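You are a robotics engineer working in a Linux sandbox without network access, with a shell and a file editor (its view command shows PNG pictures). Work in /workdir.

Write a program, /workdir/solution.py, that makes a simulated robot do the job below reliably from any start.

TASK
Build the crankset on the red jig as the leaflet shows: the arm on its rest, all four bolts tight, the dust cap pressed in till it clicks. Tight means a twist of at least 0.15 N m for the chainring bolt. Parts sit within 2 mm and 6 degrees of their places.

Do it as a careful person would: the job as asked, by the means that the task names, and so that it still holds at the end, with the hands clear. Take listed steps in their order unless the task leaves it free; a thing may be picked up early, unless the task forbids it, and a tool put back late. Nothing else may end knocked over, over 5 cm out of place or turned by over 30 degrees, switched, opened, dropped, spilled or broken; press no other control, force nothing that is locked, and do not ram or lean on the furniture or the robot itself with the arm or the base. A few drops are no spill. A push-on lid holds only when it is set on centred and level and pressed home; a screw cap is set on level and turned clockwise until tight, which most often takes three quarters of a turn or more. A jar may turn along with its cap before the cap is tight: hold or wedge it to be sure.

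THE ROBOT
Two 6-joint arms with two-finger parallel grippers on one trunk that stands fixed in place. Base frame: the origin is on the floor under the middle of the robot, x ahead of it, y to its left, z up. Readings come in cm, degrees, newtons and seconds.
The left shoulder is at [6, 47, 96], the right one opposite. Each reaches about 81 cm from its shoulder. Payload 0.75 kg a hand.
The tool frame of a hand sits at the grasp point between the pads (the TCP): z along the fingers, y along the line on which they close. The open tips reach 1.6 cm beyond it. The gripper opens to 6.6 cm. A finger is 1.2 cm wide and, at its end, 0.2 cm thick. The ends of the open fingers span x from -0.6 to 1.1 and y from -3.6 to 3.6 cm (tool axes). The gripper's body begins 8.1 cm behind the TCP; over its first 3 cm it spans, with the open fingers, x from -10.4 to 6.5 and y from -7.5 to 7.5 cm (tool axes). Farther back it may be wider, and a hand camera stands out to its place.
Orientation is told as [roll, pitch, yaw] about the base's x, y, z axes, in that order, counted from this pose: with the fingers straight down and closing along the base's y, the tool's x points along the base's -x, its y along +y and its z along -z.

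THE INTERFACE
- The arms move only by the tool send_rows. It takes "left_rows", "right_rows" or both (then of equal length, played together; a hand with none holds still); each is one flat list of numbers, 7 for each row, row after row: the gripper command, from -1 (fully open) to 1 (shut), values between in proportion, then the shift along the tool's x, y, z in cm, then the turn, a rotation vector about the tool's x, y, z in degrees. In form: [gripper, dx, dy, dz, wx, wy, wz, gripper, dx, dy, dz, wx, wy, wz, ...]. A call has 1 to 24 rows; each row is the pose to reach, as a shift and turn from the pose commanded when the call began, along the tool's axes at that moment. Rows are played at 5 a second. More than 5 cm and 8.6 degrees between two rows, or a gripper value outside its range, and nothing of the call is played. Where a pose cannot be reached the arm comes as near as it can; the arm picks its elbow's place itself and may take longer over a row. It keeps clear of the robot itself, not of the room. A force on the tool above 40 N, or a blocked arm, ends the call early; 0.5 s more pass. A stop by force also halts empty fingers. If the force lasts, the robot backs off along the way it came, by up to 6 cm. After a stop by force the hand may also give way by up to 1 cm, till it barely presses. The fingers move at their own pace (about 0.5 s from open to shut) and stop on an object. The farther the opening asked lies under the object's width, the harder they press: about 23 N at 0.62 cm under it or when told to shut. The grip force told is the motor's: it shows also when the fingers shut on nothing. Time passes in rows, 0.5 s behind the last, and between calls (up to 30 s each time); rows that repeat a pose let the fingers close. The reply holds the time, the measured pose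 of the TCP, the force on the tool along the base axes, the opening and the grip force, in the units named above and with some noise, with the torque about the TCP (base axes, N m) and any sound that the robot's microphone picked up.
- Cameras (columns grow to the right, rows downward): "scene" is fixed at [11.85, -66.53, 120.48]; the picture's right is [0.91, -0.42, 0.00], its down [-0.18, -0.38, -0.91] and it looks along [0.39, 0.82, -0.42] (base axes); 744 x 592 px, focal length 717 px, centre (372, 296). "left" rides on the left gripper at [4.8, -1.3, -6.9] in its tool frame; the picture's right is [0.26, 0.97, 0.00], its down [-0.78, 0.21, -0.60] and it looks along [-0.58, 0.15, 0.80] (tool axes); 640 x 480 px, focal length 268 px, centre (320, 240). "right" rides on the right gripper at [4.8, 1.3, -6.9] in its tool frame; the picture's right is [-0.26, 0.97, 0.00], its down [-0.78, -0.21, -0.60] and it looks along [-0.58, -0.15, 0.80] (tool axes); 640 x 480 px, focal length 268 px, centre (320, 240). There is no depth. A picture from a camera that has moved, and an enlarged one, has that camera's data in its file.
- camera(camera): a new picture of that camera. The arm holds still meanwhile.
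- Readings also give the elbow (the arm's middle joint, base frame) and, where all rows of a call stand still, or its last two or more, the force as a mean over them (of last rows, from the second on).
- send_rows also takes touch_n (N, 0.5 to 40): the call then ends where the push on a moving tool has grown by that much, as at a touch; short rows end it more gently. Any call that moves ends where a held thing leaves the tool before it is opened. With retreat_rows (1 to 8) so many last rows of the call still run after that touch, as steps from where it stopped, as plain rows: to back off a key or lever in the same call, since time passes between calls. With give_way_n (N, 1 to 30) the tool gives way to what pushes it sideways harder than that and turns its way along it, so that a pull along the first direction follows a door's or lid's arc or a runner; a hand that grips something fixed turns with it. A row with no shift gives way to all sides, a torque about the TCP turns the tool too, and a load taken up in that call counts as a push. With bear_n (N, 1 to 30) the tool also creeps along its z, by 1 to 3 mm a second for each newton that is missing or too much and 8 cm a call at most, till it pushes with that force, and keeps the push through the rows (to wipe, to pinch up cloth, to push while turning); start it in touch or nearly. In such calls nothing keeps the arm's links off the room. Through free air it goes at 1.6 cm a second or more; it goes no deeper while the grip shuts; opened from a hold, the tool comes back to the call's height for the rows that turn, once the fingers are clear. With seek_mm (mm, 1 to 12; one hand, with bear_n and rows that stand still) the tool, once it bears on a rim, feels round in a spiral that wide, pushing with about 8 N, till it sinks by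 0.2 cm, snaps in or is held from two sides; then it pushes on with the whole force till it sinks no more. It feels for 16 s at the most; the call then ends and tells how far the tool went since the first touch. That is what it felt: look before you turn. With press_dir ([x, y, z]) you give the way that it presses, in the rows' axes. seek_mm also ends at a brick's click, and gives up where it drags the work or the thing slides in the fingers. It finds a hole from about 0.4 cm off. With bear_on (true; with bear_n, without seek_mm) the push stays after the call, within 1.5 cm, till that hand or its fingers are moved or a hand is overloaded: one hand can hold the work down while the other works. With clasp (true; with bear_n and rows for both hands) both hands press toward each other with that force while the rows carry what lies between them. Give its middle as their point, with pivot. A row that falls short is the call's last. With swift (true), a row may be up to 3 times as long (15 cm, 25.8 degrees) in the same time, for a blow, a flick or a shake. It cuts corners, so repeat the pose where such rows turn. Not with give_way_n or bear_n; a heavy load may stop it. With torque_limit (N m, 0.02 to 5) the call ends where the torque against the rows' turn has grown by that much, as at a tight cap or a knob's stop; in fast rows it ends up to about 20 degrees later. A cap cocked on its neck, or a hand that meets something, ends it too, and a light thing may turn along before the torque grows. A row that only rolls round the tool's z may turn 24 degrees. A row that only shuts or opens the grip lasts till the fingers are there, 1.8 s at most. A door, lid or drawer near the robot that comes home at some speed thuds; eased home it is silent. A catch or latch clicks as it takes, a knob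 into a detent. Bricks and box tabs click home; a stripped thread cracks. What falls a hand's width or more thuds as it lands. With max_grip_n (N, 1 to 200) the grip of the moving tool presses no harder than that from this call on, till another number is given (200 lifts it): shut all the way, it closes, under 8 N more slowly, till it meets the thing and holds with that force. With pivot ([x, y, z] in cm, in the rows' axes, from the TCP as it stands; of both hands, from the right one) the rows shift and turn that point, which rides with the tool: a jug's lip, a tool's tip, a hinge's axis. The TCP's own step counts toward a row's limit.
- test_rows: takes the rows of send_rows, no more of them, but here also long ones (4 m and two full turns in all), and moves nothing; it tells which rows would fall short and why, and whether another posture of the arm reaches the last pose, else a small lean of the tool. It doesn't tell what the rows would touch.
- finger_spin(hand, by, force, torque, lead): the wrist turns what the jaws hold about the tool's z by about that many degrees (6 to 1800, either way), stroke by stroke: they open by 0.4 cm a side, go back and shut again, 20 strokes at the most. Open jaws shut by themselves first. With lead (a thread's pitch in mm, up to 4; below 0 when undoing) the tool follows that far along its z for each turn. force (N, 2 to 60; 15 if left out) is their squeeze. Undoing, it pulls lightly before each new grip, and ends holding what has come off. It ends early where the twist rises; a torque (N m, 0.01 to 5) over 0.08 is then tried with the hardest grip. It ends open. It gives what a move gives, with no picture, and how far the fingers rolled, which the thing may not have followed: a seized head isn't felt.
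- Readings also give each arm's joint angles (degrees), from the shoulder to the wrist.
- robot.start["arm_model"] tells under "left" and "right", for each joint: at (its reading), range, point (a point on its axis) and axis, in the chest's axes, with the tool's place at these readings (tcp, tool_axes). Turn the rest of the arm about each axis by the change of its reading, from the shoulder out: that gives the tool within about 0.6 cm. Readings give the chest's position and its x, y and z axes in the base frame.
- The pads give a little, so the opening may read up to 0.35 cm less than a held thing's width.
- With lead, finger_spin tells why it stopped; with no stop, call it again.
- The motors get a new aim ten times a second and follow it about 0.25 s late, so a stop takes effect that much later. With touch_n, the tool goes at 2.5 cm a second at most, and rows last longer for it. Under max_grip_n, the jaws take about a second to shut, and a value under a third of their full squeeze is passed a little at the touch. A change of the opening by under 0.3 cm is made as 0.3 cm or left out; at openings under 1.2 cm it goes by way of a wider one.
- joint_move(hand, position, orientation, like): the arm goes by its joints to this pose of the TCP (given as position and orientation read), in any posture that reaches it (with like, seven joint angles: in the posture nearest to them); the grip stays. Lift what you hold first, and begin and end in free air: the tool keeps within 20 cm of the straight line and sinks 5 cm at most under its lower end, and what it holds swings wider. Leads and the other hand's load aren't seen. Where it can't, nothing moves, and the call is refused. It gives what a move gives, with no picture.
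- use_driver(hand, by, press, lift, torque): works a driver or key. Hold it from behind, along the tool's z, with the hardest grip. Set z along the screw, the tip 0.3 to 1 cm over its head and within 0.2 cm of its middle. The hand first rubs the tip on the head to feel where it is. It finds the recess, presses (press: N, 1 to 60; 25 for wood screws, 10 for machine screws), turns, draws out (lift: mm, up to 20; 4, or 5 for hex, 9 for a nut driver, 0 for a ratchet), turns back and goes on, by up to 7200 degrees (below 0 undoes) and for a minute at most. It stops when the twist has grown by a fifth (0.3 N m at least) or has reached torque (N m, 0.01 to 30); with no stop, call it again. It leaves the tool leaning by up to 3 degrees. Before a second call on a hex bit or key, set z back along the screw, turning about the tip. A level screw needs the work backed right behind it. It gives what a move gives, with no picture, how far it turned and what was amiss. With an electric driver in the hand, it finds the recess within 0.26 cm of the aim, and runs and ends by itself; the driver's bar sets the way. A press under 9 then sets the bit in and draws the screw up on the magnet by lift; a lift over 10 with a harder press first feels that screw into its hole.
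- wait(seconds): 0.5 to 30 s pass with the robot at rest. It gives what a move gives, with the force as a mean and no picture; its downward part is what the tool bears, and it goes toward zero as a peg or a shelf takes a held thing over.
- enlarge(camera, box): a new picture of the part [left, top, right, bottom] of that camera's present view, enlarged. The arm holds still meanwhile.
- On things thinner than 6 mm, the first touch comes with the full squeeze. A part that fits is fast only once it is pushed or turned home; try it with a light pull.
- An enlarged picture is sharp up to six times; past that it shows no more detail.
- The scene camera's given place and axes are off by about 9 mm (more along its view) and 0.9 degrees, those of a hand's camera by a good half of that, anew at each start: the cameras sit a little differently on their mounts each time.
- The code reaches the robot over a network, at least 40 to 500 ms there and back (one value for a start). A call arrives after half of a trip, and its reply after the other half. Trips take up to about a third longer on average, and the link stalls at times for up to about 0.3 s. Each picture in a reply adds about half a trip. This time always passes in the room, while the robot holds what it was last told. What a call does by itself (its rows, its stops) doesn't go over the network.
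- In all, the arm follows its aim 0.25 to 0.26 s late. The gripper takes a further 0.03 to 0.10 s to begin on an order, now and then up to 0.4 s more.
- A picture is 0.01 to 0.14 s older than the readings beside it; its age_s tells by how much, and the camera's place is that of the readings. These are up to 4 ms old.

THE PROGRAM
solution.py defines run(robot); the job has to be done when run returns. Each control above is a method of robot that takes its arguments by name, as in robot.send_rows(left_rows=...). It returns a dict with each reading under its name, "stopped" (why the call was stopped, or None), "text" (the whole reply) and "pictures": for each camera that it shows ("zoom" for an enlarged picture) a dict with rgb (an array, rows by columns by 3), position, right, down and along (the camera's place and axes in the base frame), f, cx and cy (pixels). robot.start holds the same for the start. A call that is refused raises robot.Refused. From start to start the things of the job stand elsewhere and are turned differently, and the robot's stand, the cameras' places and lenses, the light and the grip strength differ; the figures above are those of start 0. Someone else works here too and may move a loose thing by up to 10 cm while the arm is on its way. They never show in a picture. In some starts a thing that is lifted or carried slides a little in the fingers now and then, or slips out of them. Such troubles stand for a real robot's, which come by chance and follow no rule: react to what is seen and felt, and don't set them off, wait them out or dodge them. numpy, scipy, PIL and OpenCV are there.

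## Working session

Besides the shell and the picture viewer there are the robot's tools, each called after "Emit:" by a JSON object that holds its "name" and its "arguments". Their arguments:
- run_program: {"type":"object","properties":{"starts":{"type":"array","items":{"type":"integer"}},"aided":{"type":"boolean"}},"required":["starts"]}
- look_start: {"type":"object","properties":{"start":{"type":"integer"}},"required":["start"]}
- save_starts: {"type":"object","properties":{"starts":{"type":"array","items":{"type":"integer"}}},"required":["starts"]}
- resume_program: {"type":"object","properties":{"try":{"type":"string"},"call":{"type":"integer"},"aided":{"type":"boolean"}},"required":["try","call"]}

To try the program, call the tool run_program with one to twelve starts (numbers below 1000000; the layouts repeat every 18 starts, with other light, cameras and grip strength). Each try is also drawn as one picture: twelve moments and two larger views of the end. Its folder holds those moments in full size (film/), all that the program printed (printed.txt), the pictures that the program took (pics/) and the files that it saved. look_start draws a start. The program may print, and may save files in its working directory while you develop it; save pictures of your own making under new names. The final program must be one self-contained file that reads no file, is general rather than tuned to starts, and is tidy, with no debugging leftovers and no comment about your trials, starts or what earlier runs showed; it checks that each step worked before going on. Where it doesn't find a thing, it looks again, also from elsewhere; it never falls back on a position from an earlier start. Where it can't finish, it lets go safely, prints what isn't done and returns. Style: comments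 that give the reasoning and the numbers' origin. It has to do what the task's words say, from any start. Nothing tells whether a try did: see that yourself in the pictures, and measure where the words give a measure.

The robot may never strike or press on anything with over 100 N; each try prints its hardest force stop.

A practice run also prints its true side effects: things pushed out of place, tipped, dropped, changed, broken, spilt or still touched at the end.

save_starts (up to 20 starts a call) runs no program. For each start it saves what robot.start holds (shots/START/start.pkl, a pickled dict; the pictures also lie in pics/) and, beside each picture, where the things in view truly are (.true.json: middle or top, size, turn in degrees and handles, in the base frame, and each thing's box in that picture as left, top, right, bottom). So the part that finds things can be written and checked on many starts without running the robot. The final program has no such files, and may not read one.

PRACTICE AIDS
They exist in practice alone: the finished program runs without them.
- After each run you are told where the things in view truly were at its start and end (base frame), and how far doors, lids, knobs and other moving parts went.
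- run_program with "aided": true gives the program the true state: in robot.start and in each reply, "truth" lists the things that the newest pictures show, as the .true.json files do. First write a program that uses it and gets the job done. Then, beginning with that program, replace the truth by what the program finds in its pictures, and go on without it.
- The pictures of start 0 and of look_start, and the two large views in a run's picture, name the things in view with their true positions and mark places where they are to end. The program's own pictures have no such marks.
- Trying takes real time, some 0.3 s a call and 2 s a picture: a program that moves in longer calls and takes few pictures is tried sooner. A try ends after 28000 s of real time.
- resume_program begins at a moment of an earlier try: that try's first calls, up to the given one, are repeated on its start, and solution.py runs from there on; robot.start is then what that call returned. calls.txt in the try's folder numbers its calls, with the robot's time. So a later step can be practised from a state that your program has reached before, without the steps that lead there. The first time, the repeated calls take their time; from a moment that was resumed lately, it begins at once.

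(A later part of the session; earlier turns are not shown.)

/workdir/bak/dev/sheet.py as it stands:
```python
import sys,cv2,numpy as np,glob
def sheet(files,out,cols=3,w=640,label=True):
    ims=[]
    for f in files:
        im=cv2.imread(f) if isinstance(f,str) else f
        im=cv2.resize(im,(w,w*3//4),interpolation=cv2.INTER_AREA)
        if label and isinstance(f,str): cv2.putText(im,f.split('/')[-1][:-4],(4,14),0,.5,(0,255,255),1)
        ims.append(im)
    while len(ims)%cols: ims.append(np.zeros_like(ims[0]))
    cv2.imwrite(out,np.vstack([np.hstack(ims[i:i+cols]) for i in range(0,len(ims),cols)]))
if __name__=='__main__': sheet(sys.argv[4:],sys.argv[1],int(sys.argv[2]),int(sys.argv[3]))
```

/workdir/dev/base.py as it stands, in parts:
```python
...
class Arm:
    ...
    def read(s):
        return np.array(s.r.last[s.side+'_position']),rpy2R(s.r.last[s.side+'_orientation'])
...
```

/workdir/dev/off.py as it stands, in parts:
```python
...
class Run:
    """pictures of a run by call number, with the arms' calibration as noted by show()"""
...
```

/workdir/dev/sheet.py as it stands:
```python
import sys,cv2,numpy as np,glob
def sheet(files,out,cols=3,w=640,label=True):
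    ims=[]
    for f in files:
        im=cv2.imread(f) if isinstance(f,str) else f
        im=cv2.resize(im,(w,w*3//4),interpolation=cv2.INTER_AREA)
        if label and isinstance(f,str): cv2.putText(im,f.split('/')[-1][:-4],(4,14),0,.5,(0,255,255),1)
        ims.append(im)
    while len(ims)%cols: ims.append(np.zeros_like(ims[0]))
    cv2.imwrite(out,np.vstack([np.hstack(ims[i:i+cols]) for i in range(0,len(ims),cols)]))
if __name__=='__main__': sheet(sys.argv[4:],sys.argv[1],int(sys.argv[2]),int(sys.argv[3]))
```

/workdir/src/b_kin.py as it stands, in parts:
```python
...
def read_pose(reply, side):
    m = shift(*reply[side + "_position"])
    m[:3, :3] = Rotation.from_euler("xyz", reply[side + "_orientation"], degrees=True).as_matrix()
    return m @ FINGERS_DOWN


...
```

```bash
cd /workdir; cat src/j_key.py src/z_run.py dev/main.py dev/e22.py dev/mk.sh
```

```text
# ---------------------------------------------------------------------------------------------
# The hex key.  Only the right arm reaches its holder and only the left one the jig, so it is
# handed over: the right hand takes the handle's end from the side, the left its middle.  The left
# hand leans, so that its camera sees the tip past the handle and so that it reaches farther.
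# ---------------------------------------------------------------------------------------------

HANDLE = shift(z=HANDLE_HEIGHT)
RIGHT_ON_KEY = grasp_at(np.array([-2.3, 0, 10.45]), 0, 82)
LEFT_ON_KEY = [shift(-0.3) @ HANDLE @ tool_axes(180, lean) @ shift(-0.32, 0, -0.9)
               for lean in range(28, 45, 4)]
MEETING = flat(32, 1, TABLE + 11, 68)  # easy for both arms, and the tip clears the crankset
KEY_OPENING = KEY.width + 2.0
TWIST = 0.3  # N m: twice what is asked, since the wrist's friction blurs the reading by 0.05
TWIST_STEPS = np.arange(4, 41, 4)  # the key's play and all that gives add up to some 25 degrees


class Mechanic(Handler):
    def __init__(self, robot):
        super().__init__(robot)
        self.board = self.left_to_right = None

    def has_key(self, arm):
        return arm.load is not None and arm.load.kind is KEY

    def take_key(self):
        arm, stand = self.right, self.board @ KEY_STAND
        self.park(self.left)
        if arm.bend > 0:
            self.park(arm)
            arm.bend = -1
            arm.anchor(LEVEL_HAND)
        target = stand @ RIGHT_ON_KEY
        arm.go(raised(target, 8), raised(target, 3.5), opening=KEY_OPENING)
        arm.go(raised(target, 2), raised(target, 1), target, pace=1.5)
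        arm.grip(0)
        dbg("  key gripped", arm.miss(target, TIP), arm.width)  # DEV
        if not self.holds(arm, KEY):
            raise Mishap("the hex key is not in the fingers")
        arm.load, arm.held = Part(KEY, stand), inv(arm.tool) @ stand
        arm.go(raised(arm.tool, 2), raised(arm.tool, 6), raised(arm.tool, 10), pace=1.5, free=False)

    def see_key(self, guess, spread):
        """The key's pose, as the left camera sees it."""
        view = self.left.look()
        found = find(view, about(key_shape, HANDLE), guess @ HANDLE,
                     (spread, spread, spread, 1, 1.5, 1.5), count=1200)
        show("key", view, (key_shape, found.pose @ inv(HANDLE)))  # DEV
        dbg("  key", found.share, to_steps(inv(guess @ HANDLE) @ found.pose))  # DEV
        if found.share < 0.4:
            raise Mishap("the hex key is not to be seen")
        return found.pose @ inv(HANDLE)

    def pass_key(self, giver, taker, key, grasp):
        """The taker comes along its fingers; the giver lets go only when the taker holds."""
        taker.go(key @ grasp @ shift(z=-2), key @ grasp, pace=1.5)
        taker.grip(0)
        dbg("  passed", to_steps(inv(taker.tool) @ key @ grasp), taker.width)  # DEV
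        if not self.holds(taker, KEY):
            raise Mishap("the hex key was not handed over")
        # The pads square the handle, but leave it where it was along them.
        off = to_steps(inv(taker.tool) @ key @ grasp) * (1, 0, 1, 0, 1, 0)
        taker.load, taker.held, giver.load = giver.load, from_steps(off) @ inv(grasp), None
        giver.grip(KEY_OPENING)
        giver.go(giver.tool @ shift(z=-2), giver.tool @ shift(z=-5), pace=2, free=False)

    def twist_costs(self, top, grasp, yaws):
        """How awkward it is to twist the key on a bolt's head, beginning at each of these yaws."""
        tools = np.array([[flat(*top, yaw - turned) @ grasp for turned in (0, 15, 30)] for yaw in yaws])
        return self.left.strain(tools, 0.5).max(1)

    def key_to_left(self, tops):
        """The left hand takes the key with the lean that suits the bolts' heads at `tops`."""
        left, right = self.arms
        if not right.load:
            raise Unreachable("the hex key is not at hand")
        yaws = np.arange(0, 360, 10)
        grasp = min(LEFT_ON_KEY, key=lambda g: sum(
            self.twist_costs(top, g, yaws).reshape(6, -1).min(0).clip(0, 9).mean() for top in tops))
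        right.go(MEETING @ inv(right.held))
        key = right.tool @ right.held
        left.go(raised(key @ grasp @ shift(z=-7), 3), key @ grasp @ shift(z=-7), opening=KEY_OPENING)
        key = self.see_key(key, 0.6)
        left.go(key @ grasp @ shift(z=-5))
        key = self.see_key(key, 0.15)
        self.left_to_right = right.tool @ right.held @ inv(key)
        self.pass_key(right, left, key, grasp)
        right.go(right.tool @ shift(z=-6))

    def see_head(self, view, bolt, heights=(0.0,)):
        """The pose of a bolt about this high over `bolt`, with x toward a corner of its recess."""
        found = max((find(view, crown_shape, raised(bolt, z), (0.12, 0.12, 0.06, 0.1, 0.1, 0.01))
                     for z in heights), key=lambda f: f.share)
        if found.share < GOOD_SHARE:
            raise Mishap("a bolt's head is not to be seen")
        poses = np.array([found.pose @ turn(2, yaw) for yaw in range(0, 60, 3)])
        scores = [likeness(view, view.edges_of(recess_shape, pose), pose[None], 1)[0] for pose in poses]
        dbg("  crown", found.share)  # DEV
        found = fit([view], lambda eye: np.vstack([head_shape(eye), recess_shape(eye)]),
                    poses[np.argmax(scores)], (0.03, 0.03, 0.02, 0.1, 0.1, 3), (3, 2, 2))
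        dbg("  head", found.share, max(scores), found.pose[:3, 3] - bolt[:3, 3], "phase", yaw_of(found.pose) % 60)  # DEV
        return flat(*found.pose[:3, 3], yaw_of(found.pose))

    def see_tip(self, view):
        """The key sways in the fingers, about the pads."""
        arm = self.left
        pads = inv(arm.held) @ PADS
        found = find(view, about(key_shape, pads), view.tool @ PADS, (0.005, 0.005, 0.005, 0.5, 0.8, 0.01))
        dbg("  tip", found.share, to_steps(inv(view.tool @ PADS) @ found.pose))  # DEV
        if found.share > 0.4:
            arm.held = inv(view.tool) @ found.pose @ inv(pads)

    def seat_key(self, part):
        """Tap the key into a bolt's recess, 0.38 cm deep.  Head and tip are measured in one picture,
        which leaves the tip's place along the line of sight open; a touch on the head tells that."""
        arm, yaw = self.left, None
        for spin in (0, 2.5, -2.5, 0, 5, -5):
            for _ in range(3):
                top = apply(part.pose, BOLT_LENGTH * UP)
                yaws = np.arange(0, 360, 10) if yaw is None else yaw_of(part.pose) + np.arange(0, 360, 60)
                cost = self.twist_costs(top, inv(arm.held), yaws)
                if not np.isfinite(cost.min()):
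                    raise Unreachable("the hex key does not reach a bolt")
                last, yaw = yaw, yaws[np.argmin(cost)]
                hover = flat(*(top + 1.4 * UP), yaw + spin) @ inv(arm.held)
                if last is None:
                    arm.travel(self.room(), raised(hover, 1.5), hover)
                    self.look_at_load(arm, self.view_of_load(arm))
                else:
                    arm.go(raised(arm.tool, max(0, hover[2, 3] - arm.tool[2, 3])), hover, pace=2, free=False)
                view = arm.zoom(np.vstack([ball(top, 1.1), ball(apply(arm.tool @ arm.held, UP), 1.2)]))
                part.pose = self.see_head(view, part.pose)
                self.see_tip(view)
                show("aim", view, (key_shape, view.tool @ arm.held), (head_shape, part.pose), (recess_shape, part.pose))  # DEV
                if abs(wrap(yaw_of(part.pose) - yaw, 60)) < 4 and last is not None:
                    break
            top, yaw = apply(part.pose, BOLT_LENGTH * UP), yaw + wrap(yaw_of(part.pose) - yaw, 60)
            sight = top - view.camera[:3, 3]
            ledge = shift(*(0.3 * sight * (1, 1, 0) / norm(sight[:2])))
            mouth = flat(*top, yaw + spin)
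            arm.go(raised(ledge @ mouth, 0.7) @ inv(arm.held), pace=1.0)
            tapper = Tapper(arm, ledge @ mouth @ inv(arm.held), arm.held[:3, 3])
            depth = tapper.feel(0.3)
            arm.held = shift(*(arm.tool[:3, :3].T @ sight * depth / sight[2])) @ arm.held
            dbg("  felt", depth, "tilt", tilt_of(arm.tool @ arm.held))  # DEV
            tapper.point = arm.held[:3, 3]
            tapper.aim_at(mouth @ inv(arm.held))
            for _ in range(7):
                if tapper.tap(0.3, 0.4)[2] > 0.2:
                    return
        raise Mishap("the hex key does not go into a bolt")

    def twist_key(self):
        """Turn the seated key step by step, ease it off and draw it out; gives the highest twist.

        The last wrist joint bears the twist, less by the cosine of the hand's lean.
        """
        arm, start = self.left, self.left.tool
        tip, width, twists = shift(*apply(start, arm.held[:3, 3])), arm.width, []

        def hand(angle, height):
            return raised(tip @ turn(2, -angle) @ inv(tip) @ start, height)

        def twist_at(aim):
            arm.send([aim] * 3)
            dbg("   twist", np.dot(arm.reply["left_ft_torque"], arm.tool[:3, 2]) / start[2, 2], "w", arm.width, "yaw", yaw_of(arm.tool @ arm.held), "lag", backward(arm.shoulder, aim)[5] - arm.q[5], apply(arm.tool, arm.held[:3, 3]) - tip[:3, 3], TRUTH(tip[:3, 3]))  # DEV
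            return np.dot(arm.reply["left_ft_torque"], arm.tool[:3, 2]) / start[2, 2]

        for angle, aim in zip(TWIST_STEPS, arm.commands([hand(a, -0.25) for a in TWIST_STEPS])[0]):
            twists.append(twist_at(aim))
            if twists[-1] > TWIST or arm.width > width + 0.15:  # the handle pries the fingers apart
                break
        show("twisted", arm.zoom(ball(tip[:3, 3], 1.3)), (key_shape, arm.tool @ arm.held))  # DEV
        for angle in angle - np.arange(4, 21, 3):
            if twist_at(arm.commands([hand(angle, -0.1)])[0][0]) < 0.03:
                break
        arm.go(hand(angle, 0.4), hand(angle, 1.8), pace=0.4, free=False)
        dbg("   out", TRUTH(tip[:3, 3]))  # DEV
        return max(twists)

    def key_to_right(self):
        left, right = self.arms
        if not self.has_key(left):
            return
        meeting = inv(self.left_to_right) @ MEETING
        left.travel(self.room(), meeting @ inv(left.held))
        self.look_at_load(left, self.view_of_load(left))
        key = self.left_to_right @ left.tool @ left.held
        right.go(key @ RIGHT_ON_KEY @ shift(z=-5), opening=KEY_OPENING)
        self.pass_key(left, right, key, RIGHT_ON_KEY)
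        key = self.see_key(inv(self.left_to_right) @ right.tool @ right.held, 0.15)
        right.held = inv(right.tool) @ self.left_to_right @ key

    def return_key(self):
        arm, stand = self.right, self.board @ KEY_STAND
        if not self.has_key(arm):
            return
        self.park(self.left)
        home = stand @ inv(arm.held)
        arm.go(raised(home, 10), raised(home, HOLDER_DEPTH + 1))
        for aside in [np.zeros(3)] * 3 + list(polar(0.1 * np.sqrt(np.arange(2, 20)), 137.5 * np.arange(18))):
            over = shift(*aside) @ raised(home, HOLDER_DEPTH)
            arm.go(raised(over, 0.6), raised(over, -0.8), pace=0.4, free=False)
            miss = arm.miss(raised(over, -0.8), arm.held[:3, 3])
            dbg("  key tap", miss)  # DEV
            if miss[2] > -0.35:
                break
        else:
            raise Mishap("the hex key does not go into its holder")
        arm.go(raised(home, 0.3), pace=1.0, free=False)
        arm.load = None
        arm.grip(KEY_OPENING)
        arm.go(raised(arm.tool, 3), raised(arm.tool, 6), free=False)



    def abandon_key(self):
        """A key that will not go back is let go with its tip on the table or the empty board."""
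        for arm in filter(self.has_key, self.arms):
            self.use(arm)
            if arm is self.left:
                places, cost = self.spots(Part(BOLT, np.eye(4)), [arm])
            else:
                places, cost = self.board @ shift(2, 0, BOARD_TOP)[None], np.zeros(1)
            tools = places[:, None] @ np.array([turn(2, a) @ inv(arm.held) for a in range(0, 360, 15)])
            cost = cost[:, None] + arm.strain(tools)
            target = tools[np.unravel_index(np.argmin(cost), cost.shape)]
            arm.go(raised(target, 9), raised(target, 2), target, pace=2)
            arm.load = None
            arm.grip(6.6)
            arm.go(arm.tool @ shift(z=-4), free=False)


def run(robot):
    job = Job(robot)
    steps, undone = job.steps(), []
    for i, (text, vital, *step) in enumerate(steps):
        try:
            job.persist(*step)
        except Mishap as mishap:
            print(f"Giving up on {text}: {mishap}.")
            undone += [later[0] for later in steps[i:]] if vital else [text]
            if vital:
                break
    job.withdraw()
    print("Not done: " + "; ".join(undone) + "." if undone else "The crankset is built.")
import traceback
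KINDS=[f for k in(NUT,SPACER,BOLT,CAP,SMALL_RING,LARGE_RING,CRANK,KEY) for f in k.forms]
class Pk(pickle.Pickler):
    def persistent_id(s,o):
        if isinstance(o,Kind): return ('k',KINDS.index(o))
        if isinstance(o,Log): return ('r',0)
        if isinstance(o,dict) and 'left_position' in o: return ('y',0)
        for c in (Job,Arm,Part):
            if o is c: return ('c',c.__name__)
class Un(pickle.Unpickler):
    def persistent_load(s,p): return KINDS[p[1]] if p[0]=='k' else ROBOT if p[0]=='r' else ROBOT.start if p[0]=='y' else globals()[p[1]]
def run(robot):
    robot=Log(robot); first=0
    try:
        job=Job(robot)
        if RESUME: job,first=Un(open(RESUME,'rb')).load()
        steps=job.steps(); i=first
        try:
            for i in ORDER(job,steps,first):
                Pk(open('ck%02d_%d.pkl'%(i,robot.n),'wb')).dump((job,i)); dbg('==',i,steps[i][0]); robot.save()
                try: job.persist(*steps[i][2:])
                except Mishap as e:
                    if steps[i][1]: raise
                    print('SKIP',steps[i][0],e); dbg('SKIP',e)
            print('DONE')
        except Mishap as e: print('GIVE UP at',steps[i][0],e); dbg('GIVE UP',e)
        job.withdraw(); dbg('END')
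    except Exception: print(traceback.format_exc()[-900:])
    finally: robot.save()
def ORDER(job,steps,first): return range(first,len(steps))
RESUME=None
def _steps(job):
    return [(s[0],s[1] and not s[0].startswith('running'),*s[2:]) for s in _S(job)]
_S=Job.steps; Job.steps=_steps; TRIES=5
class Late(Exception): pass
_dbg=dbg
def dbg(*a):
    _dbg(*a)
    if time.time()-T0>LIMIT*60: raise Late('wall time')
LIMIT=100
#!/bin/bash
cd /workdir; cat src/[a-y]_*.py dev/log.py "$@" > solution.py; python3 -m py_compile solution.py
```

```bash
cd /workdir; cat src/k_job.py
```

```text
# ---------------------------------------------------------------------------------------------
# The job, in the leaflet's order.
# ---------------------------------------------------------------------------------------------

TRIES = 7
TIGHT = 0.15  # N m, as the task asks
THREAD_PITCH = 0.125
THREAD_START = 0.26  # a bolt drops this far into its nut before the thread takes it
THREAD_LENGTH = NUT_TOP - THREAD_START - BOLT_SEAT
CAP_SEAT = CRANK_SEAT + HUB_TOP - PLUG_LENGTH
STROKE_OPENING = BOLT.width + 0.7
STROKE_GRIP = (SHANK_LENGTH + 0.15) * UP  # low on the head, since the fingers creep up as they turn

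CRAMPED = 8.0  # the cost of a stroke in which the fingers would brush the crank's arm
JIG_SHIFT = 4.2  # nothing may end over 5 cm out of place
# Pulled by the near post on the rest's side, the jig trails straight toward the left shoulder.
JIG = Kind("jig", jig_shape, 2 * POST_RADIUS, 360, JIG_BLOCKS[:1], lambda h: (HOLES[3] + 2.3 * UP, 1))

# Where loose parts may lie, and from where to look for them, in the crank board's frame.
LOOSE_ZONE = np.array([(-11, -2, 0, 36, 17.5, 0, 0, 0)])
STATIONS = ([("right", x, y) for x, y in ((-10, -10), (10, -10), (-26, -9), (13, 4), (-22, 7))]
            + [("left", x, y) for x, y in ((-26, -10), (-38, -6), (-24, 7))])


class Job(Mechanic):
    def __init__(self, robot):
        super().__init__(robot)
        self.jig = self.jig_home = self.hole_angles = None
        self.upset = False  # whether the last thing tried went wrong

    def steps(self):
        """(what, whether later steps depend on it, method, arguments)."""
        def four(text, step, vital=True):
            return [(f"{text} {i + 1}", vital, step, i) for i in range(4)]

        bolts = zip(four("bolt", self.fit_bolt), four("running down bolt", self.run_down))
        return ([("finding the jig and the crank board", True, self.get_bearings),
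                 ("finding the sleeve nuts and the dust cap", True, self.survey),
                 ("finding the chainrings", True, self.find_rings),
                 ("drawing the jig within reach", False, self.draw_jig_near)]
                + four("sleeve nut", self.fit_nut)
                + [("small chainring", True, self.fit_plate, SMALL_RING, POST_TOP)]
                + four("spacer", self.fit_spacer)
                + [("large chainring", True, self.fit_plate, LARGE_RING, LARGE_RING_SEAT),
                   ("crank", True, self.fit_plate, CRANK, CRANK_SEAT)]
                + [step for pair in bolts for step in pair]
                + [("taking the hex key", False, self.take_key),
                   ("handing the hex key over", False, self.fetch_key)]
                + four("proving the twist with the hex key on bolt", self.tighten, False)
                + [("handing the hex key back", True, self.key_to_right),
                   ("putting the hex key away", True, self.return_key),
                   ("dust cap", True, self.fit_cap), ("pressing the dust cap in", True, self.press_cap)])

    def of_kind(self, kind):
        return [part for part in self.parts if part.kind.upright is kind]

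    def hole(self, i, level):
        """The i-th post, farthest first, at a height over the table; x points outward."""
        return self.jig @ turn(2, self.hole_angles[i]) @ shift(5.2, 0, level)

    def place_jig(self, pose):
        """Enter the jig where it is seen, with all that is on it."""
        pose = flat(*pose[:2, 3], TABLE, yaw_of(pose))
        for part in self.parts:
            if part.fitted:
                part.pose = pose @ inv(self.jig) @ part.pose
        self.jig = pose
        self.furnish("jig", pose, JIG_BLOCKS)

    def find_jig(self):
        """The jig stands loose, and may have been pushed."""
        arm = self.left
        view = arm.look() if arm.load else self.look_from(arm, apply(self.jig, (4, 0, 3)), 14)
        if self.of_kind(CRANK)[0].fitted:
            found = find(view, crank_shape, raised(self.jig, CRANK_SEAT), (0.7, 0.7, 0.1, 0.2, 0.2, 3),
                         count=1500)
        else:
            found = find_slab(view, redness, jig_shape, PLATE, PLATE_TOP, self.jig, 1.5, 0.1)
        show("jig", view, (crank_shape if self.of_kind(CRANK)[0].fitted else jig_shape, found.pose))  # DEV
        dbg("  jig", found.share, to_steps(inv(self.jig) @ found.pose))  # DEV
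        if found.share > 0.3:
            self.place_jig(found.pose)

    def get_bearings(self):
        left, right = self.arms
        for arm in self.arms:
            arm.anchor()
        if self.jig is None:
            self.place_jig(self.learn_arm(left, redness, jig_shape, PLATE, PLATE_TOP, JIG_BLOCKS,
                                          JIG_SIGHTS))
            self.jig_home = self.jig
        self.hole_angles = sorted(HOLE_ANGLES, key=lambda a: -norm(apply(self.jig, polar(5.2, a)) - left.base))
        board = self.learn_arm(right, woodness, board_shape, BOARD, BOARD_TOP, BOARD_BLOCKS,
                               BOARD_SIGHTS)
        self.furnish("board", board, BOARD_BLOCKS)
        # Each arm's own frame may be a cm off; the jig, seen by both, brings them together.
        end = np.array([14.0, 0.0, PLATE_TOP])
        view = self.look_from(right, apply(self.jig, end), 24)
        found = find_slab(view, redness, jig_shape, PLATE, PLATE_TOP, self.jig, 1.2, 0.1)
        gap = (apply(self.jig, end) - apply(found.pose, end)) * (1, 1, 0) * (found.share > 0.25)
        show("cross", view, (jig_shape, found.pose))  # DEV
        dbg("  cross", found.share, apply(self.jig, end) - apply(found.pose, end), yaw_of(self.jig) - yaw_of(found.pose))  # DEV
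        right.base, self.board = right.base + gap, shift(*gap) @ board
        self.furnish("board", self.board, BOARD_BLOCKS)
        self.parts = [Part(kind, self.board @ place) for kind, places in
                      ((SPACER, SPACER_PEGS), (BOLT, BOLT_CUPS), (CRANK, [CRANK_STAND]))
                      for place in places]

    def sweep(self):
        """Views of all the ground where loose parts may lie, then the same from two other sides."""
        for swing in (0, 45, -45):
            for side, x, y in STATIONS:
                try:
                    view = self.look_from(getattr(self, side), apply(self.board, (x, y, 0)), 17, swing)
                except Unreachable:
                    continue
                show("over", view)  # DEV
                self.map_table(view)
                yield view

    def survey(self):
        def missing():
            return [kind for kind, count in ((NUT, 4), (CAP, 1)) if len(self.of_kind(kind)) < count]

        zone = placed(self.board, LOOSE_ZONE)[0]
        for i, view in enumerate(self.sweep()):
            for part in self.small_parts(view, missing(), zone) if missing() else ():
                if part.kind.upright in missing():
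                    self.parts.append(part)
                if not missing():
                    break
            if i >= 2 and not missing():  # the first three views also show where the table is bare
                break
        if missing():
            raise Unreachable(f"a {missing()[0].name} is nowhere to be seen")
        self.parts.sort(key=lambda part: norm(part.pose[:3, 3] - self.left.base))

    def search(self, part, radius=13.0):
        """A small part that is not near where it was may have rolled anywhere."""
        try:
            super().search(part, radius)
        except Unreachable:
            zone = placed(self.board, LOOSE_ZONE)[0] + (0, 0, 0, 0, 0, 10, 0, 0)
            for view in self.sweep() if part.kind.small else ():
                for found in self.small_parts(view, [part.kind.upright], zone):
                    part.kind, part.pose, part.lost = found.kind, found.pose, False
                    return
            raise

    def find_rings(self):
        """Their board lies beyond the jig's left end, the small ring first."""
        small = Part(SMALL_RING, self.jig @ shift(-20, -3, RING_STAND))
        self.search(small, 11)
        large = Part(LARGE_RING, shift(*polar(-RING_SPACING, yaw_of(self.jig))) @ small.pose)
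        self.search(large, 9)
        x, y, _ = small.pose[:3, 3] - large.pose[:3, 3]
        middle = (small.pose[:2, 3] + large.pose[:2, 3]) / 2
        self.furnish("rings", flat(*middle, TABLE, np.degrees(np.arctan2(y, x))),
                     RING_BOARD_BLOCKS)
        self.parts += [small, large]

    def draw_jig_near(self):
        """Beside the crank's arm, only fingers that stand almost upright can turn a bolt.  Where
        that is out of reach, the jig is drawn toward the shoulder, or as the ring board lets it."""
        arm, far = self.left, self.jig_home @ turn(2, self.hole_angles[0]) @ shift(5.2, 0, BOLT_SEAT)
        if self.best_stroke(placed(raised(self.jig_home, CRANK_SEAT), CRANK.blocks), far)[0] < CRAMPED:
            return
        goals = np.array([shift(*polar(-JIG_SHIFT, arm.bearing(far[:3, 3]) + aside)) @ self.jig_home
                          for aside in range(0, 61, 5)])
        gaps = clearance(self.furniture["rings"], np.c_[PLATE, np.ones(4), np.zeros(4)], goals)
        goal = goals[np.argmax(gaps.clip(None, 0.8))]
        if norm((goal - self.jig)[:2, 3]) < 0.7:
            return
        self.clear_away(placed(goal, JIG.blocks), 1.0)
        self.use(arm)
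        target = self.jig @ self.plan(arm, Part(JIG, self.jig), goal)[0]
        arm.travel(self.room(), raised(target, 3.5), opening=JIG.width + 1.4)
        arm.go(raised(target, 1.5), target, pace=2)
        arm.settle(target, (0.2, 0.2))
        arm.grip(0)
        if not self.holds(arm, JIG):
            raise Mishap("the jig's post is not in the fingers")
        held = inv(arm.tool) @ self.jig
        try:
            arm.drag((goal - self.jig)[:3, 3])
        finally:
            self.place_jig(arm.tool @ held)
        arm.grip(JIG.width + 1.4)
        arm.go(raised(arm.tool, 3.5), free=False)
        self.find_jig()
        dbg("  drawn", to_steps(inv(self.jig_home) @ self.jig), to_steps(inv(self.jig_home) @ goal))  # DEV

    def fit_part(self, part, goal, entry, landmark, place, **options):
        """Fetch a part, put it in its place, and look that it is there."""
        arm, goal = self.left, self.fetch(part, goal)
        tapper = self.insert(arm, goal, entry, landmark, place, **options)
        if entry > 0.35:
            depth = tapper.play([tapper.level(d, 1) for d in np.linspace(0.5, entry + 0.1, 3)])[2]
            dbg("  seat", depth, entry)  # DEV
        arm.relax()
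        self.let_go(arm)
        part.pose = goal
        found = self.sight(arm, part, 0.4)
        if found.share < 0.3:  # its neighbours hide some of it
            part.lost = True
            raise Mishap(f"the {part.kind.name} has not stayed in its place")
        if found.share > GOOD_SHARE and norm(found.pose[:3, 3] - goal[:3, 3]) > 0.3 + 0.3 * (part.kind is CAP):
            part.pose = found.pose
            raise Mishap(f"the {part.kind.name} is not seated")
        part.fitted = True

    def fit_nut(self, i):
        post = flat(*self.hole(i, POST_TOP)[:3, 3], yaw_of(self.jig))
        try:
            self.fit_part(self.of_kind(NUT)[i], post @ flat(0, 0, -FLANGE, 30), FLANGE, post_shape, post)
        except Unreachable as mishap:
            crank = self.of_kind(CRANK)[0]
            if crank.pose[2, 3] < TABLE + 1:
                raise
            self.bring_in_reach(crank, raised(self.jig, CRANK_SEAT))  # it has to leave its stand anyway
            if crank.pose[2, 3] > TABLE + 1:
                raise
            raise Mishap(f"{mishap}, but the crank is now out of the way") from mishap

    def fit_spacer(self, i):
        self.fit_part(self.of_kind(SPACER)[i], self.hole(i, SPACER_SEAT), NUT_TOP - SPACER_SEAT,
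                      lambda eye: barrel_shape(eye, SPACER_SEAT - NUT_SEAT), self.hole(i, NUT_SEAT))

    def fit_plate(self, kind, level):
        """A ring or the crank goes over all four nuts; the crank would hide them from the camera."""
        self.fit_part(self.of_kind(kind)[0], raised(self.jig, level), NUT_TOP - level,
                      stack_shape(level), self.jig, aside=(-2.2 * (kind is CRANK), 0, 0))

    def fit_bolt(self, i):
        """Once in, a bolt must not be lifted, as its nut would come along; so it feels its depth."""
        ledge = self.hole(i, 0)[:3, :3] @ (0.75, 0, SPIDER_TOP - NUT_TOP)
        self.fit_part(self.of_kind(BOLT)[i], self.hole(i, NUT_TOP - THREAD_START), THREAD_START,
                      lobe_shape, self.hole(i, NUT_SEAT), ledge=ledge)

    def fit_cap(self):
        self.left.heard_click = False
        self.fit_part(self.of_kind(CAP)[0], raised(self.jig, CAP_SEAT + 0.3), 0.3, hub_shape,
                      raised(self.jig, CRANK_SEAT))

    def best_stroke(self, room, seat):
        """Its cost, the lean, and the headings from which and to which the fingers turn a bolt.

        The hand's balls have a margin of some 0.25 cm, which may be used up beside the crank's arm.
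        """
        tools = seat @ np.array([[grasp_at(STROKE_GRIP, h, lean) for lean in LEANS] for h in HEADINGS])
        lack = -clearance(room, hand_balls(STROKE_OPENING), tools)
        cost = (self.left.strain(tools, 1.0) + (LEANS / 30) ** 2
                + np.where(lack < 0.6, 25 * (lack - 0.1).clip(0), np.inf))
        options = []
        for span in (20, 30, 40, 50, 70, 100, 150):  # a swift row turns by 25 degrees at most
            worst = np.max([np.roll(cost, -k, 0) for k in range(span // HEADING_STEP + 1)], 0)
            i, j = np.unravel_index(np.argmin(worst), worst.shape)
            options.append((worst[i, j] + 150 / span, LEANS[j], HEADINGS[i] + span, HEADINGS[i]))
        dbg("  strokes", min(options))  # DEV
        return min(options)

    def run_down(self, i):
        """Turn a bolt with the fingers till it is seated, and as tight as they get it."""
        arm, part, seat = self.left, self.of_kind(BOLT)[i], self.hole(i, BOLT_SEAT)
        cost, lean, first, last = self.best_stroke(self.room(part), seat)
        if not np.isfinite(cost):
            raise Unreachable("the fingers have no room to turn a bolt")
        span, opening = first - last, STROKE_OPENING

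        def hand(heading, height=0.0):
            return raised(seat, height) @ grasp_at(STROKE_GRIP, heading, lean)

        def head():
            """The bolt's pose, seen from above; pictures put it some 0.1 cm too high."""
            arm.travel(self.room(), raised(hand(first - span / 2), 3.8), opening=opening)
            view = arm.zoom(ball(apply(seat, 1.7 * UP), 1.7))
            found = max((find(view, head_shape, raised(seat, z), (0.12, 0.12, 0.15, 0.1, 0.1, 0.01))
                         for z in (0.1, 0.45, 0.8)), key=lambda f: f.share)
            show("head", view, (head_shape, found.pose))  # DEV
            dbg("  head", found.share, to_steps(inv(seat) @ found.pose))  # DEV
            if found.share < GOOD_SHARE:
                raise Mishap("a bolt's head is not to be seen")
            return found.pose

        def strokes(heights):
            """The wrist trails the fingers by about a row, so it rests that long at either end.
            A gentle grip (some 9 N) slips on a seated head without shoving the jig."""
            rows, forth = [], np.linspace(first, last, int(np.ceil(span / 25)) + 1)
            for height, lower in zip(heights, [*heights[1:], 0]):
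                rows += [(h, height, 0.9) for h in (*forth[1:], last)]
                rows += [(h, lower, opening) for h in (*forth[-2::-1], first)]
            aims, _ = arm.commands([hand(h, height) for h, height, _ in rows])
            arm.send(aims, [row[2] for row in rows], swift=True)

        def recess():
            return yaw_of(self.see_head(arm.zoom(ball(apply(seat, BOLT_LENGTH * UP), 1.2)), seat))

        def wring():
            """One slow stroke with the hardest grip; tells whether the bolt has stayed behind.

            The recess looks the same every 60 degrees, so it is judged after 40 at most.
            """
            middle = max(last, first - 40)
            arm.grip(0)
            before = recess()
            arm.send(arm.commands([hand(h) for h in np.linspace(first, middle, 6)])[0])
            seated = wrap(before - recess() - 20, 60) + 20 < 0.4 * (first - middle)
            dbg("  wring", seated, arm.width, arm.reply["left_grip_force"], np.dot(arm.reply["left_ft_torque"], arm.tool[:3, 2]), wrap(yaw_of(arm.tool) - yaw_of(hand(first))), TRUTH(seat[:3, 3]))  # DEV
            if seated and middle > last:
                arm.send(arm.commands([hand(h) for h in np.linspace(middle, max(last, first - 70), 5)])[0])
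            arm.grip(opening)
            arm.go(hand(first), free=False)
            return seated

        seat = flat(*head()[:2, 3], seat[2, 3], yaw_of(seat))
        arm.go(raised(hand(first, THREAD_LENGTH), 2.5), hand(first, THREAD_LENGTH), pace=2.5)
        strokes(np.arange(THREAD_LENGTH, 0, -THREAD_PITCH * (span - 3) / 360))  # some 3 degrees are lost
        for _ in range(10):
            if wring():
                break
            strokes([0] * (200 // span))
        arm.go(raised(arm.tool, 2.5), free=False)
        part.pose = head()
        if part.pose[2, 3] - seat[2, 3] > 0.3:
            raise Mishap("a bolt has not gone all the way down")
        if norm(part.pose[:2, 3] - self.hole(i, 0)[:2, 3]) > 0.25:
            self.find_jig()
            part.pose = self.hole(i, part.pose[2, 3] - TABLE)

    def fetch_key(self):
        self.key_to_left([self.hole(i, BOLT_SEAT + BOLT_LENGTH)[:3, 3] for i in range(4)])

    def tighten(self, i):
        if not self.left.load:
            raise Unreachable("the hex key is not at hand")
        for _ in range(4):
            self.seat_key(self.of_kind(BOLT)[i])
            twist = self.twist_key()
            if twist > TIGHT + 0.07:
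                return
        raise Mishap(f"a bolt has taken only {twist:.2f} N m")

    def press_cap(self):
        """Shut fingers press on the cap's middle, harder each time, till it clicks."""
        arm, part = self.left, self.of_kind(CAP)[0]
        grasp, _ = self.plan(arm, part, part.pose)
        arm.travel(self.room(), raised(part.pose @ grasp, 3.5), opening=CAP.width + GAP)
        found = self.sight(arm, part, 0.5)
        target = raised(found.pose @ grasp, CAP_HEIGHT - 0.68 + 0.1)
        arm.go(raised(target, 1.5), opening=0.0)
        for force in (8, 14, 20, 26):
            if arm.heard_click:
                break
            arm.go(raised(target, 0.6), target, pace=1.0, free=False)
            arm.settle(target, (0.15, 0.2))
            arm.bear_down(force)
            dbg("  pressed", force, arm.miss(target, TIP), arm.reply["text"][-150:] if arm.heard_click else "")  # DEV
        arm.go(raised(target, 3.0), free=False)
        arm.grip(CAP.width + GAP)
        self.sight(arm, part, 0.5)  # DEV
        if not arm.heard_click:
            raise Mishap("the dust cap has not clicked")

    def recover(self):
        """After a mishap: get the hands clear, and put down whatever they still hold."""
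        for arm in self.arms:
            part = arm.load
            if part and not self.holds(arm, part.kind):
                x, y, _ = place_of(arm.tool @ arm.held)
                part.pose, part.lost, arm.load = flat(x, y, part.pose[2, 3]), True, None
            if arm.load and part.kind is KEY:
                continue  # it has to go back into its holder
            if not arm.load:
                arm.grip(min(6.6, max(arm.opening, arm.width + 0.8, 2.0)))
            if arm.tool[2, 3] < TABLE + 20:
                arm.go(raised(arm.tool, 3.0), pace=1.5, free=False)
            arm.anchor()
            if arm.load and part.kind.small:
                spots, cost = self.spots(part, [arm])
                goals = spots[:, None] @ np.array([turn(2, a) for a in range(0, 360, 30)])
                cost = cost[:, None] + arm.strain(goals @ inv(arm.held))
                self.set_down(arm, goals[np.unravel_index(np.argmin(cost), cost.shape)])
            elif arm.load:
                self.set_down(arm, part.pose)

    def persist(self, step, *arguments):
        for attempt in range(TRIES):
            try:
                if self.upset:
                    at_jig = self.parts and norm((self.left.tool - self.jig)[:2, 3]) < 11
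                    self.recover()
                    if at_jig:
                        self.find_jig()
                    self.upset = False
                return step(*arguments)
            except Mishap as mishap:
                self.upset = True
                if isinstance(mishap, Unreachable) or attempt == TRIES - 1:
                    raise
                print(f"Trying again: {mishap}.")
                dbg("MISHAP", mishap)  # DEV

    def withdraw(self):
        """Empty hands, away from the work."""
        for action in (self.key_to_right, self.return_key, self.abandon_key,
                       lambda: self.park(self.left), lambda: self.park(self.right)):
            try:
                self.persist(action)
            except Mishap as mishap:
                print(f"While withdrawing: {mishap}.")
```

```bash
cd /workdir; ls runs | tail -22; grep -h -n "twist\|   out\|felt\|head\|tip " runs/027_*/dbg.txt | tail -42 | cut -c1-210; cat dev/log.py
```

```text
025_start29
026_start29
027_start29
028_start10
028_start2
028_start6
028_start7
029_start38
029_start42
029_start46
029_start47
030_start6
031_start0
031_start1
031_start2
032_start5
032_start6
032_start7
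033_start38
033_start42
033_start48
033_start51
4:[7 787 0m]   head 0.918 [ 0.04 -0.04  0.82  0.03  0.06  0.  ]
16:[79 996 40m]   head 0.888 [-0.   -0.07  0.85  0.03 -0.05 -0.  ]
32:[161 1220 71m] MISHAP a bolt's head is not to be seen
36:[166 1226 71m]   head 0.525 0.567 [-0.25  0.06 -0.17] phase 32.499
37:[166 1226 71m]   tip 0.957 [-0.   -0.   -0.    0.13  0.12  0.  ]
38:[168 1228 71m]   head 0.581 0.47 [ 0.09  0.   -0.13] phase 32.181
39:[168 1228 71m]   tip 0.957 [-0.   -0.   -0.   -0.02 -0.    0.  ]
44:[173 1237 72m]   felt 0.444 tilt 0.793
48:[180 1245 73m]    twist -0.049 w 1.68 yaw 148.539 lag 0.471 [ 0.02 -0.02 -0.16] [(1.0, 0, 78.6), (57.0, 2, 80.0)]
49:[181 1246 73m]    twist -0.031 w 1.68 yaw 144.53 lag 0.178 [ 0.   -0.01 -0.16] [(-2.0, 0, 78.7), (53.0, 2, 80.0)]
50:[182 1247 73m]    twist -0.04 w 1.68 yaw 140.606 lag 0.234 [ 0.05 -0.04 -0.16] [(-6.0, 0, 78.6), (49.0, 3, 80.0)]
51:[183 1249 73m]    twist 0.017 w 1.68 yaw 136.849 lag 0.939 [ 0.08 -0.02 -0.18] [(-10.0, 0, 78.6), (46.0, 3, 80.0)]
52:[184 1250 73m]    twist -0.01 w 1.68 yaw 132.774 lag 0.575 [ 0.15 -0.08 -0.18] [(-14.0, 0, 78.7), (42.0, 3, 79.9)]
53:[185 1252 73m]    twist -0.009 w 1.68 yaw 129.027 lag 1.109 [ 0.12 -0.07 -0.16] [(-18.0, 0, 78.7), (38.0, 3, 79.9)]
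54:[186 1253 73m]    twist 0.014 w 1.68 yaw 124.723 lag 0.776 [ 0.14 -0.09 -0.17] [(-22.0, 0, 78.7), (34.0, 3, 79.9)]
55:[187 1254 74m]    twist 0.142 w 1.68 yaw 120.741 lag 0.465 [ 0.14 -0.08 -0.17] [(-26.0, 0, 78.6), (30.0, 3, 80.0)]
56:[188 1256 74m]    twist 0.059 w 1.68 yaw 116.887 lag 0.917 [ 0.13 -0.08 -0.18] [(-30.0, 0, 78.6), (26.0, 3, 79.9)]
57:[189 1257 74m]    twist 0.106 w 1.68 yaw 112.83 lag 0.918 [ 0.13 -0.09 -0.17] [(-34.0, 0, 78.6), (22.0, 3, 79.9)]
58:[191 1259 74m]    twist 0.036 w 1.68 yaw 116.264 lag -0.294 [ 0.03 -0.04  0.17] [(-34.0, 0, 78.6), (25.0, 3, 80.3)]
59:[192 1260 74m]    twist 0.044 w 1.68 yaw 119.116 lag -0.386 [ 0.07 -0.07  0.08] [(-34.0, 0, 78.7), (28.0, 3, 80.2)]
60:[193 1262 74m]    twist 0.038 w 1.68 yaw 121.953 lag -0.98 [ 0.05 -0.03  0.13] [(-34.0, 0, 78.7), (31.0, 3, 80.3)]
61:[194 1263 75m]    twist 0.002 w 1.68 yaw 125.313 lag -0.432 [ 0.08 -0.04  0.08] [(-34.0, 0, 78.6), (34.0, 3, 80.2)]
62:[195 1265 75m]    out [(-34.0, 0, 78.6), (34.0, 3, 82.2)]
import pickle, time
np.set_printoptions(precision=2,suppress=True,linewidth=170)
def light(r):
    r=dict(r); r['pictures']={c:{**p,'rgb':cv2.imencode('.jpg',np.ascontiguousarray(p['rgb']),[cv2.IMWRITE_JPEG_QUALITY,97,cv2.IMWRITE_JPEG_SAMPLING_FACTOR,0x111111])[1]} for c,p in r.get('pictures',{}).items()}; return r
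class Log:
    def __init__(s,robot):
        s.r=robot; s.f=open('log.pk','wb'); pickle.dump(('start',{},light(robot.start)),s.f); s.start=robot.start; s.Refused=robot.Refused; s.last=robot.start; s.notes=[]; s.truth=robot.start.get('truth'); s.n=0
        global ROBOT; ROBOT=s
    def __getattr__(s,n):
        f=getattr(s.r,n)
        def g(**k):
            r=f(**k); pickle.dump((n,k,light(r)),s.f); s.f.flush(); s.n+=1
            if 'left_position' in r: s.last=r
            if r.get('truth'): s.truth=r['truth']
            return r
        return g
    def things(s,name): return [t for t in s.truth or () if t['name']==name]
    def nearest(s,name,p): return min(s.things(name),key=lambda t:norm(np.array(t['centre'])-p),default=None)
    def save(s):
        pickle.dump(s.notes,open('notes.pkl','wb'))
_D=open('dbg.txt','w')
def dbg(*a): print('[%d %.0f %.0fm]'%(ROBOT.n,ROBOT.last['time'],(time.time()-T0)/60),*[round(float(x),3) if isinstance(x,(float,np.floating)) else x for x in a],file=_D,flush=True)
def TRUTH(p):
    return [(t['yaw'],t['tilt'],t['foot_top_z'][0]) for t in (ROBOT.nearest(n,p) for n in('chainring bolt','sleeve nut','t-handle hex key')) if t and norm((np.array(t['centre'])-p)[:2])<2]
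T0=time.time()
def canvas(v,gamma=.7):
    return (255*(np.ascontiguousarray(v.rgb[...,::-1])/255.)**gamma).astype('u1')
def show(name,v,*items):
    im=canvas(v)
    for (shape,pose),col in zip(items,((0,255,255),(255,255,0),(255,0,255),(0,255,0),(0,0,255))*3):
        e=v.edges_of(shape,pose)
        for a in v.pixels(apply(pose,e[:,:3])): cv2.circle(im,(int(a[0]*16),int(a[1]*16)),18,col,-1,cv2.LINE_AA,4)
    cv2.imwrite('v%04d_%s.jpg'%(ROBOT.n,name),im)
    ROBOT.notes.append(('show',name,ROBOT.n,v.arm.side,v.arm.offsets,v.arm.mount,v.arm.gains,[p for s,p in items],v.arm.base))
```

```bash
cd /workdir; cat dev/off.py | head -50; cat > /tmp/q.py <<'E'
exec(open('dev/off.py').read())
r=Run('027_start29')
for i in range(176,196):
    n,k,y=r.log[i]
    if 'left_position' in y:
        P=read_pose(y,'left'); t=np.array(y['left_ft_torque']); print(i,n,t,np.array(y['left_contact_force']),'z',round(t@P[:3,2]/P[2,2],3), y['left_width'])
E
python3 /tmp/q.py
```

```text
"""offline harness: loads the modules of src/ and logged pictures"""
import pickle,glob,sys,time,os
for _f in sorted(glob.glob('/workdir/src/[a-y]_*.py')): exec(compile(open(_f).read(),_f,'exec'))
np.set_printoptions(precision=2,suppress=True,linewidth=170)
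sys.path.insert(0,'/workdir/dev')
from sheet import sheet
OArm=Model
def loadrun(d):
    arms={s:OArm(s) for s in('left','right')}; V=[]
    for i,(n,k,r) in enumerate(pickle.load(open(d+'/log.pkl','rb'))):
        if 'left_position' in r:
            for s in arms: arms[s].width=r[s+'_width']
        for c,p in r['pictures'].items():
            c2=k.get('camera',c)
            if c2=='scene': continue
            v=View(arms[c2],p); v.zoom=c=='zoom'; v.truth=r.get('truth'); v.call=i; V.append(v)
    return arms,V
def canvas(v,k=1,gamma=1.):
    im=np.ascontiguousarray(v.rgb[...,::-1])
    if gamma!=1: im=(255*(im/255.)**gamma).astype('u1')
    return cv2.resize(im,None,fx=k,fy=k,interpolation=cv2.INTER_CUBIC) if k!=1 else im.copy()
def dots(im,u,k=1,col=(0,255,255),r=12):
    for a in u:
        if np.abs(a).max()<3000: cv2.circle(im,(int(((a[0]+.5)*k-.5)*16),int(((a[1]+.5)*k-.5)*16)),r,col,-1,cv2.LINE_AA,4)
    return im
def draw(v,shape,pose,k=1,im=None,col=(0,255,255),gamma=1.,txt=None):
    if im is None: im=canvas(v,k,gamma)
    e=v.edges_of(shape,pose); dots(im,v.pixels(apply(pose,e[:,:3])),k,col,16)
    if txt: cv2.putText(im,txt,(5,25),0,.8,(255,255,0),2)
    return im
def top(v,pose,x0,x1,y0,y1,z,s,grid=1):
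    X,Y=np.meshgrid(np.arange(x0,x1,1/s),np.arange(y1,y0,-1/s))
    im=sample(canvas(v,1,.7),v.pixels(apply(pose,np.stack([X,Y,0*X+z],-1))),cv2.BORDER_CONSTANT)
    if grid:
        for x in np.arange(np.ceil(x0),x1,grid):
            for y in np.arange(np.ceil(y0),y1,grid): cv2.circle(im,(int(round((x-x0)*s)),int(round((y1-y)*s))),2 if x==0 or y==0 else 1,(255,255,0),-1)
    return im
def fitdims(items,make,dims,keys,rounds=(5,4,3,2,2,2,2),verbose=True):
    """items: [views, pose, spread]; joint GN over poses and dims (make(dims)->shape with fixed point count apart from hiding)"""
    for reach in rounds:
        H=np.eye(len(keys))/.3**2; G=np.zeros(len(keys)); K=[]
        for it in items:
            views,pose,spread=it[:3]
            if len(it)<4: it.append(pose)
            rows=[]
            for v in views:
                eye=apply(inv(pose),v.camera[:3,3]); E=make(dims,eye,False); vis=make(dims,eye,True)
                ok=np.isin(E.view([('',float)]*6)[:,0],vis.view([('',float)]*6)[:,0])&v.shows(apply(pose,E[:,:3]))
                m=inv(v.camera)@pose; u,n=v.trace(m,E); q,o=v.nearest_edges(u,n,reach); ok&=o
                f=lambda m,E:((v.project(apply(m,E[ok,:3]))-q[ok])*n[ok]).sum(1)
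177 send_rows [0.11 0.27 0.07] [-1.5  2.1  3.3] z 0.086 1.68
179 send_rows [0.04 0.26 0.05] [-3.7  3.2  1.6] z 0.092 1.68
180 send_rows [0.42 0.4  0.02] [ 6.8 -5.7  3.6] z -0.04 1.68
181 send_rows [-0.06 -0.26  0.02] [ 8.  -6.1 -5. ] z -0.031 1.68
182 send_rows [ 0.03 -0.16  0.02] [-13.2   8.6  -1.4] z -0.039 1.68
183 send_rows [ 0.07 -0.15  0.09] [-13.    9.5  -0.4] z 0.019 1.68
184 send_rows [-0.11 -0.35  0.08] [-12.5   7.8  -1.8] z -0.012 1.68
185 send_rows [-0.04 -0.35  0.11] [-10.9   6.5  -1.9] z -0.01 1.68
186 send_rows [-0.12 -0.4   0.14] [-12.1   7.3  -2.9] z 0.011 1.68
187 send_rows [-0.16 -0.23  0.2 ] [-13.    7.9  -1.6] z 0.137 1.68
188 send_rows [-0.09 -0.35  0.19] [-12.5   7.6  -1.6] z 0.055 1.68
189 send_rows [-0.13 -0.38  0.25] [-11.5   7.1  -2.1] z 0.1 1.68
191 send_rows [ 0.05  0.27 -0.07] [14.6 -8.7 -1.3] z 0.039 1.68
192 send_rows [ 0.06  0.33 -0.08] [14.5 -8.7 -2.2] z 0.047 1.68
193 send_rows [ 0.08  0.31 -0.07] [15.7 -9.7 -2.3] z 0.041 1.68
194 send_rows [ 0.17  0.4  -0.11] [11.1 -7.2  2.6] z 0.007 1.68
195 send_rows [-0.25 -0.21  0.05] [ 2.5 -1.2 -7.8] z 0.03 1.68
```

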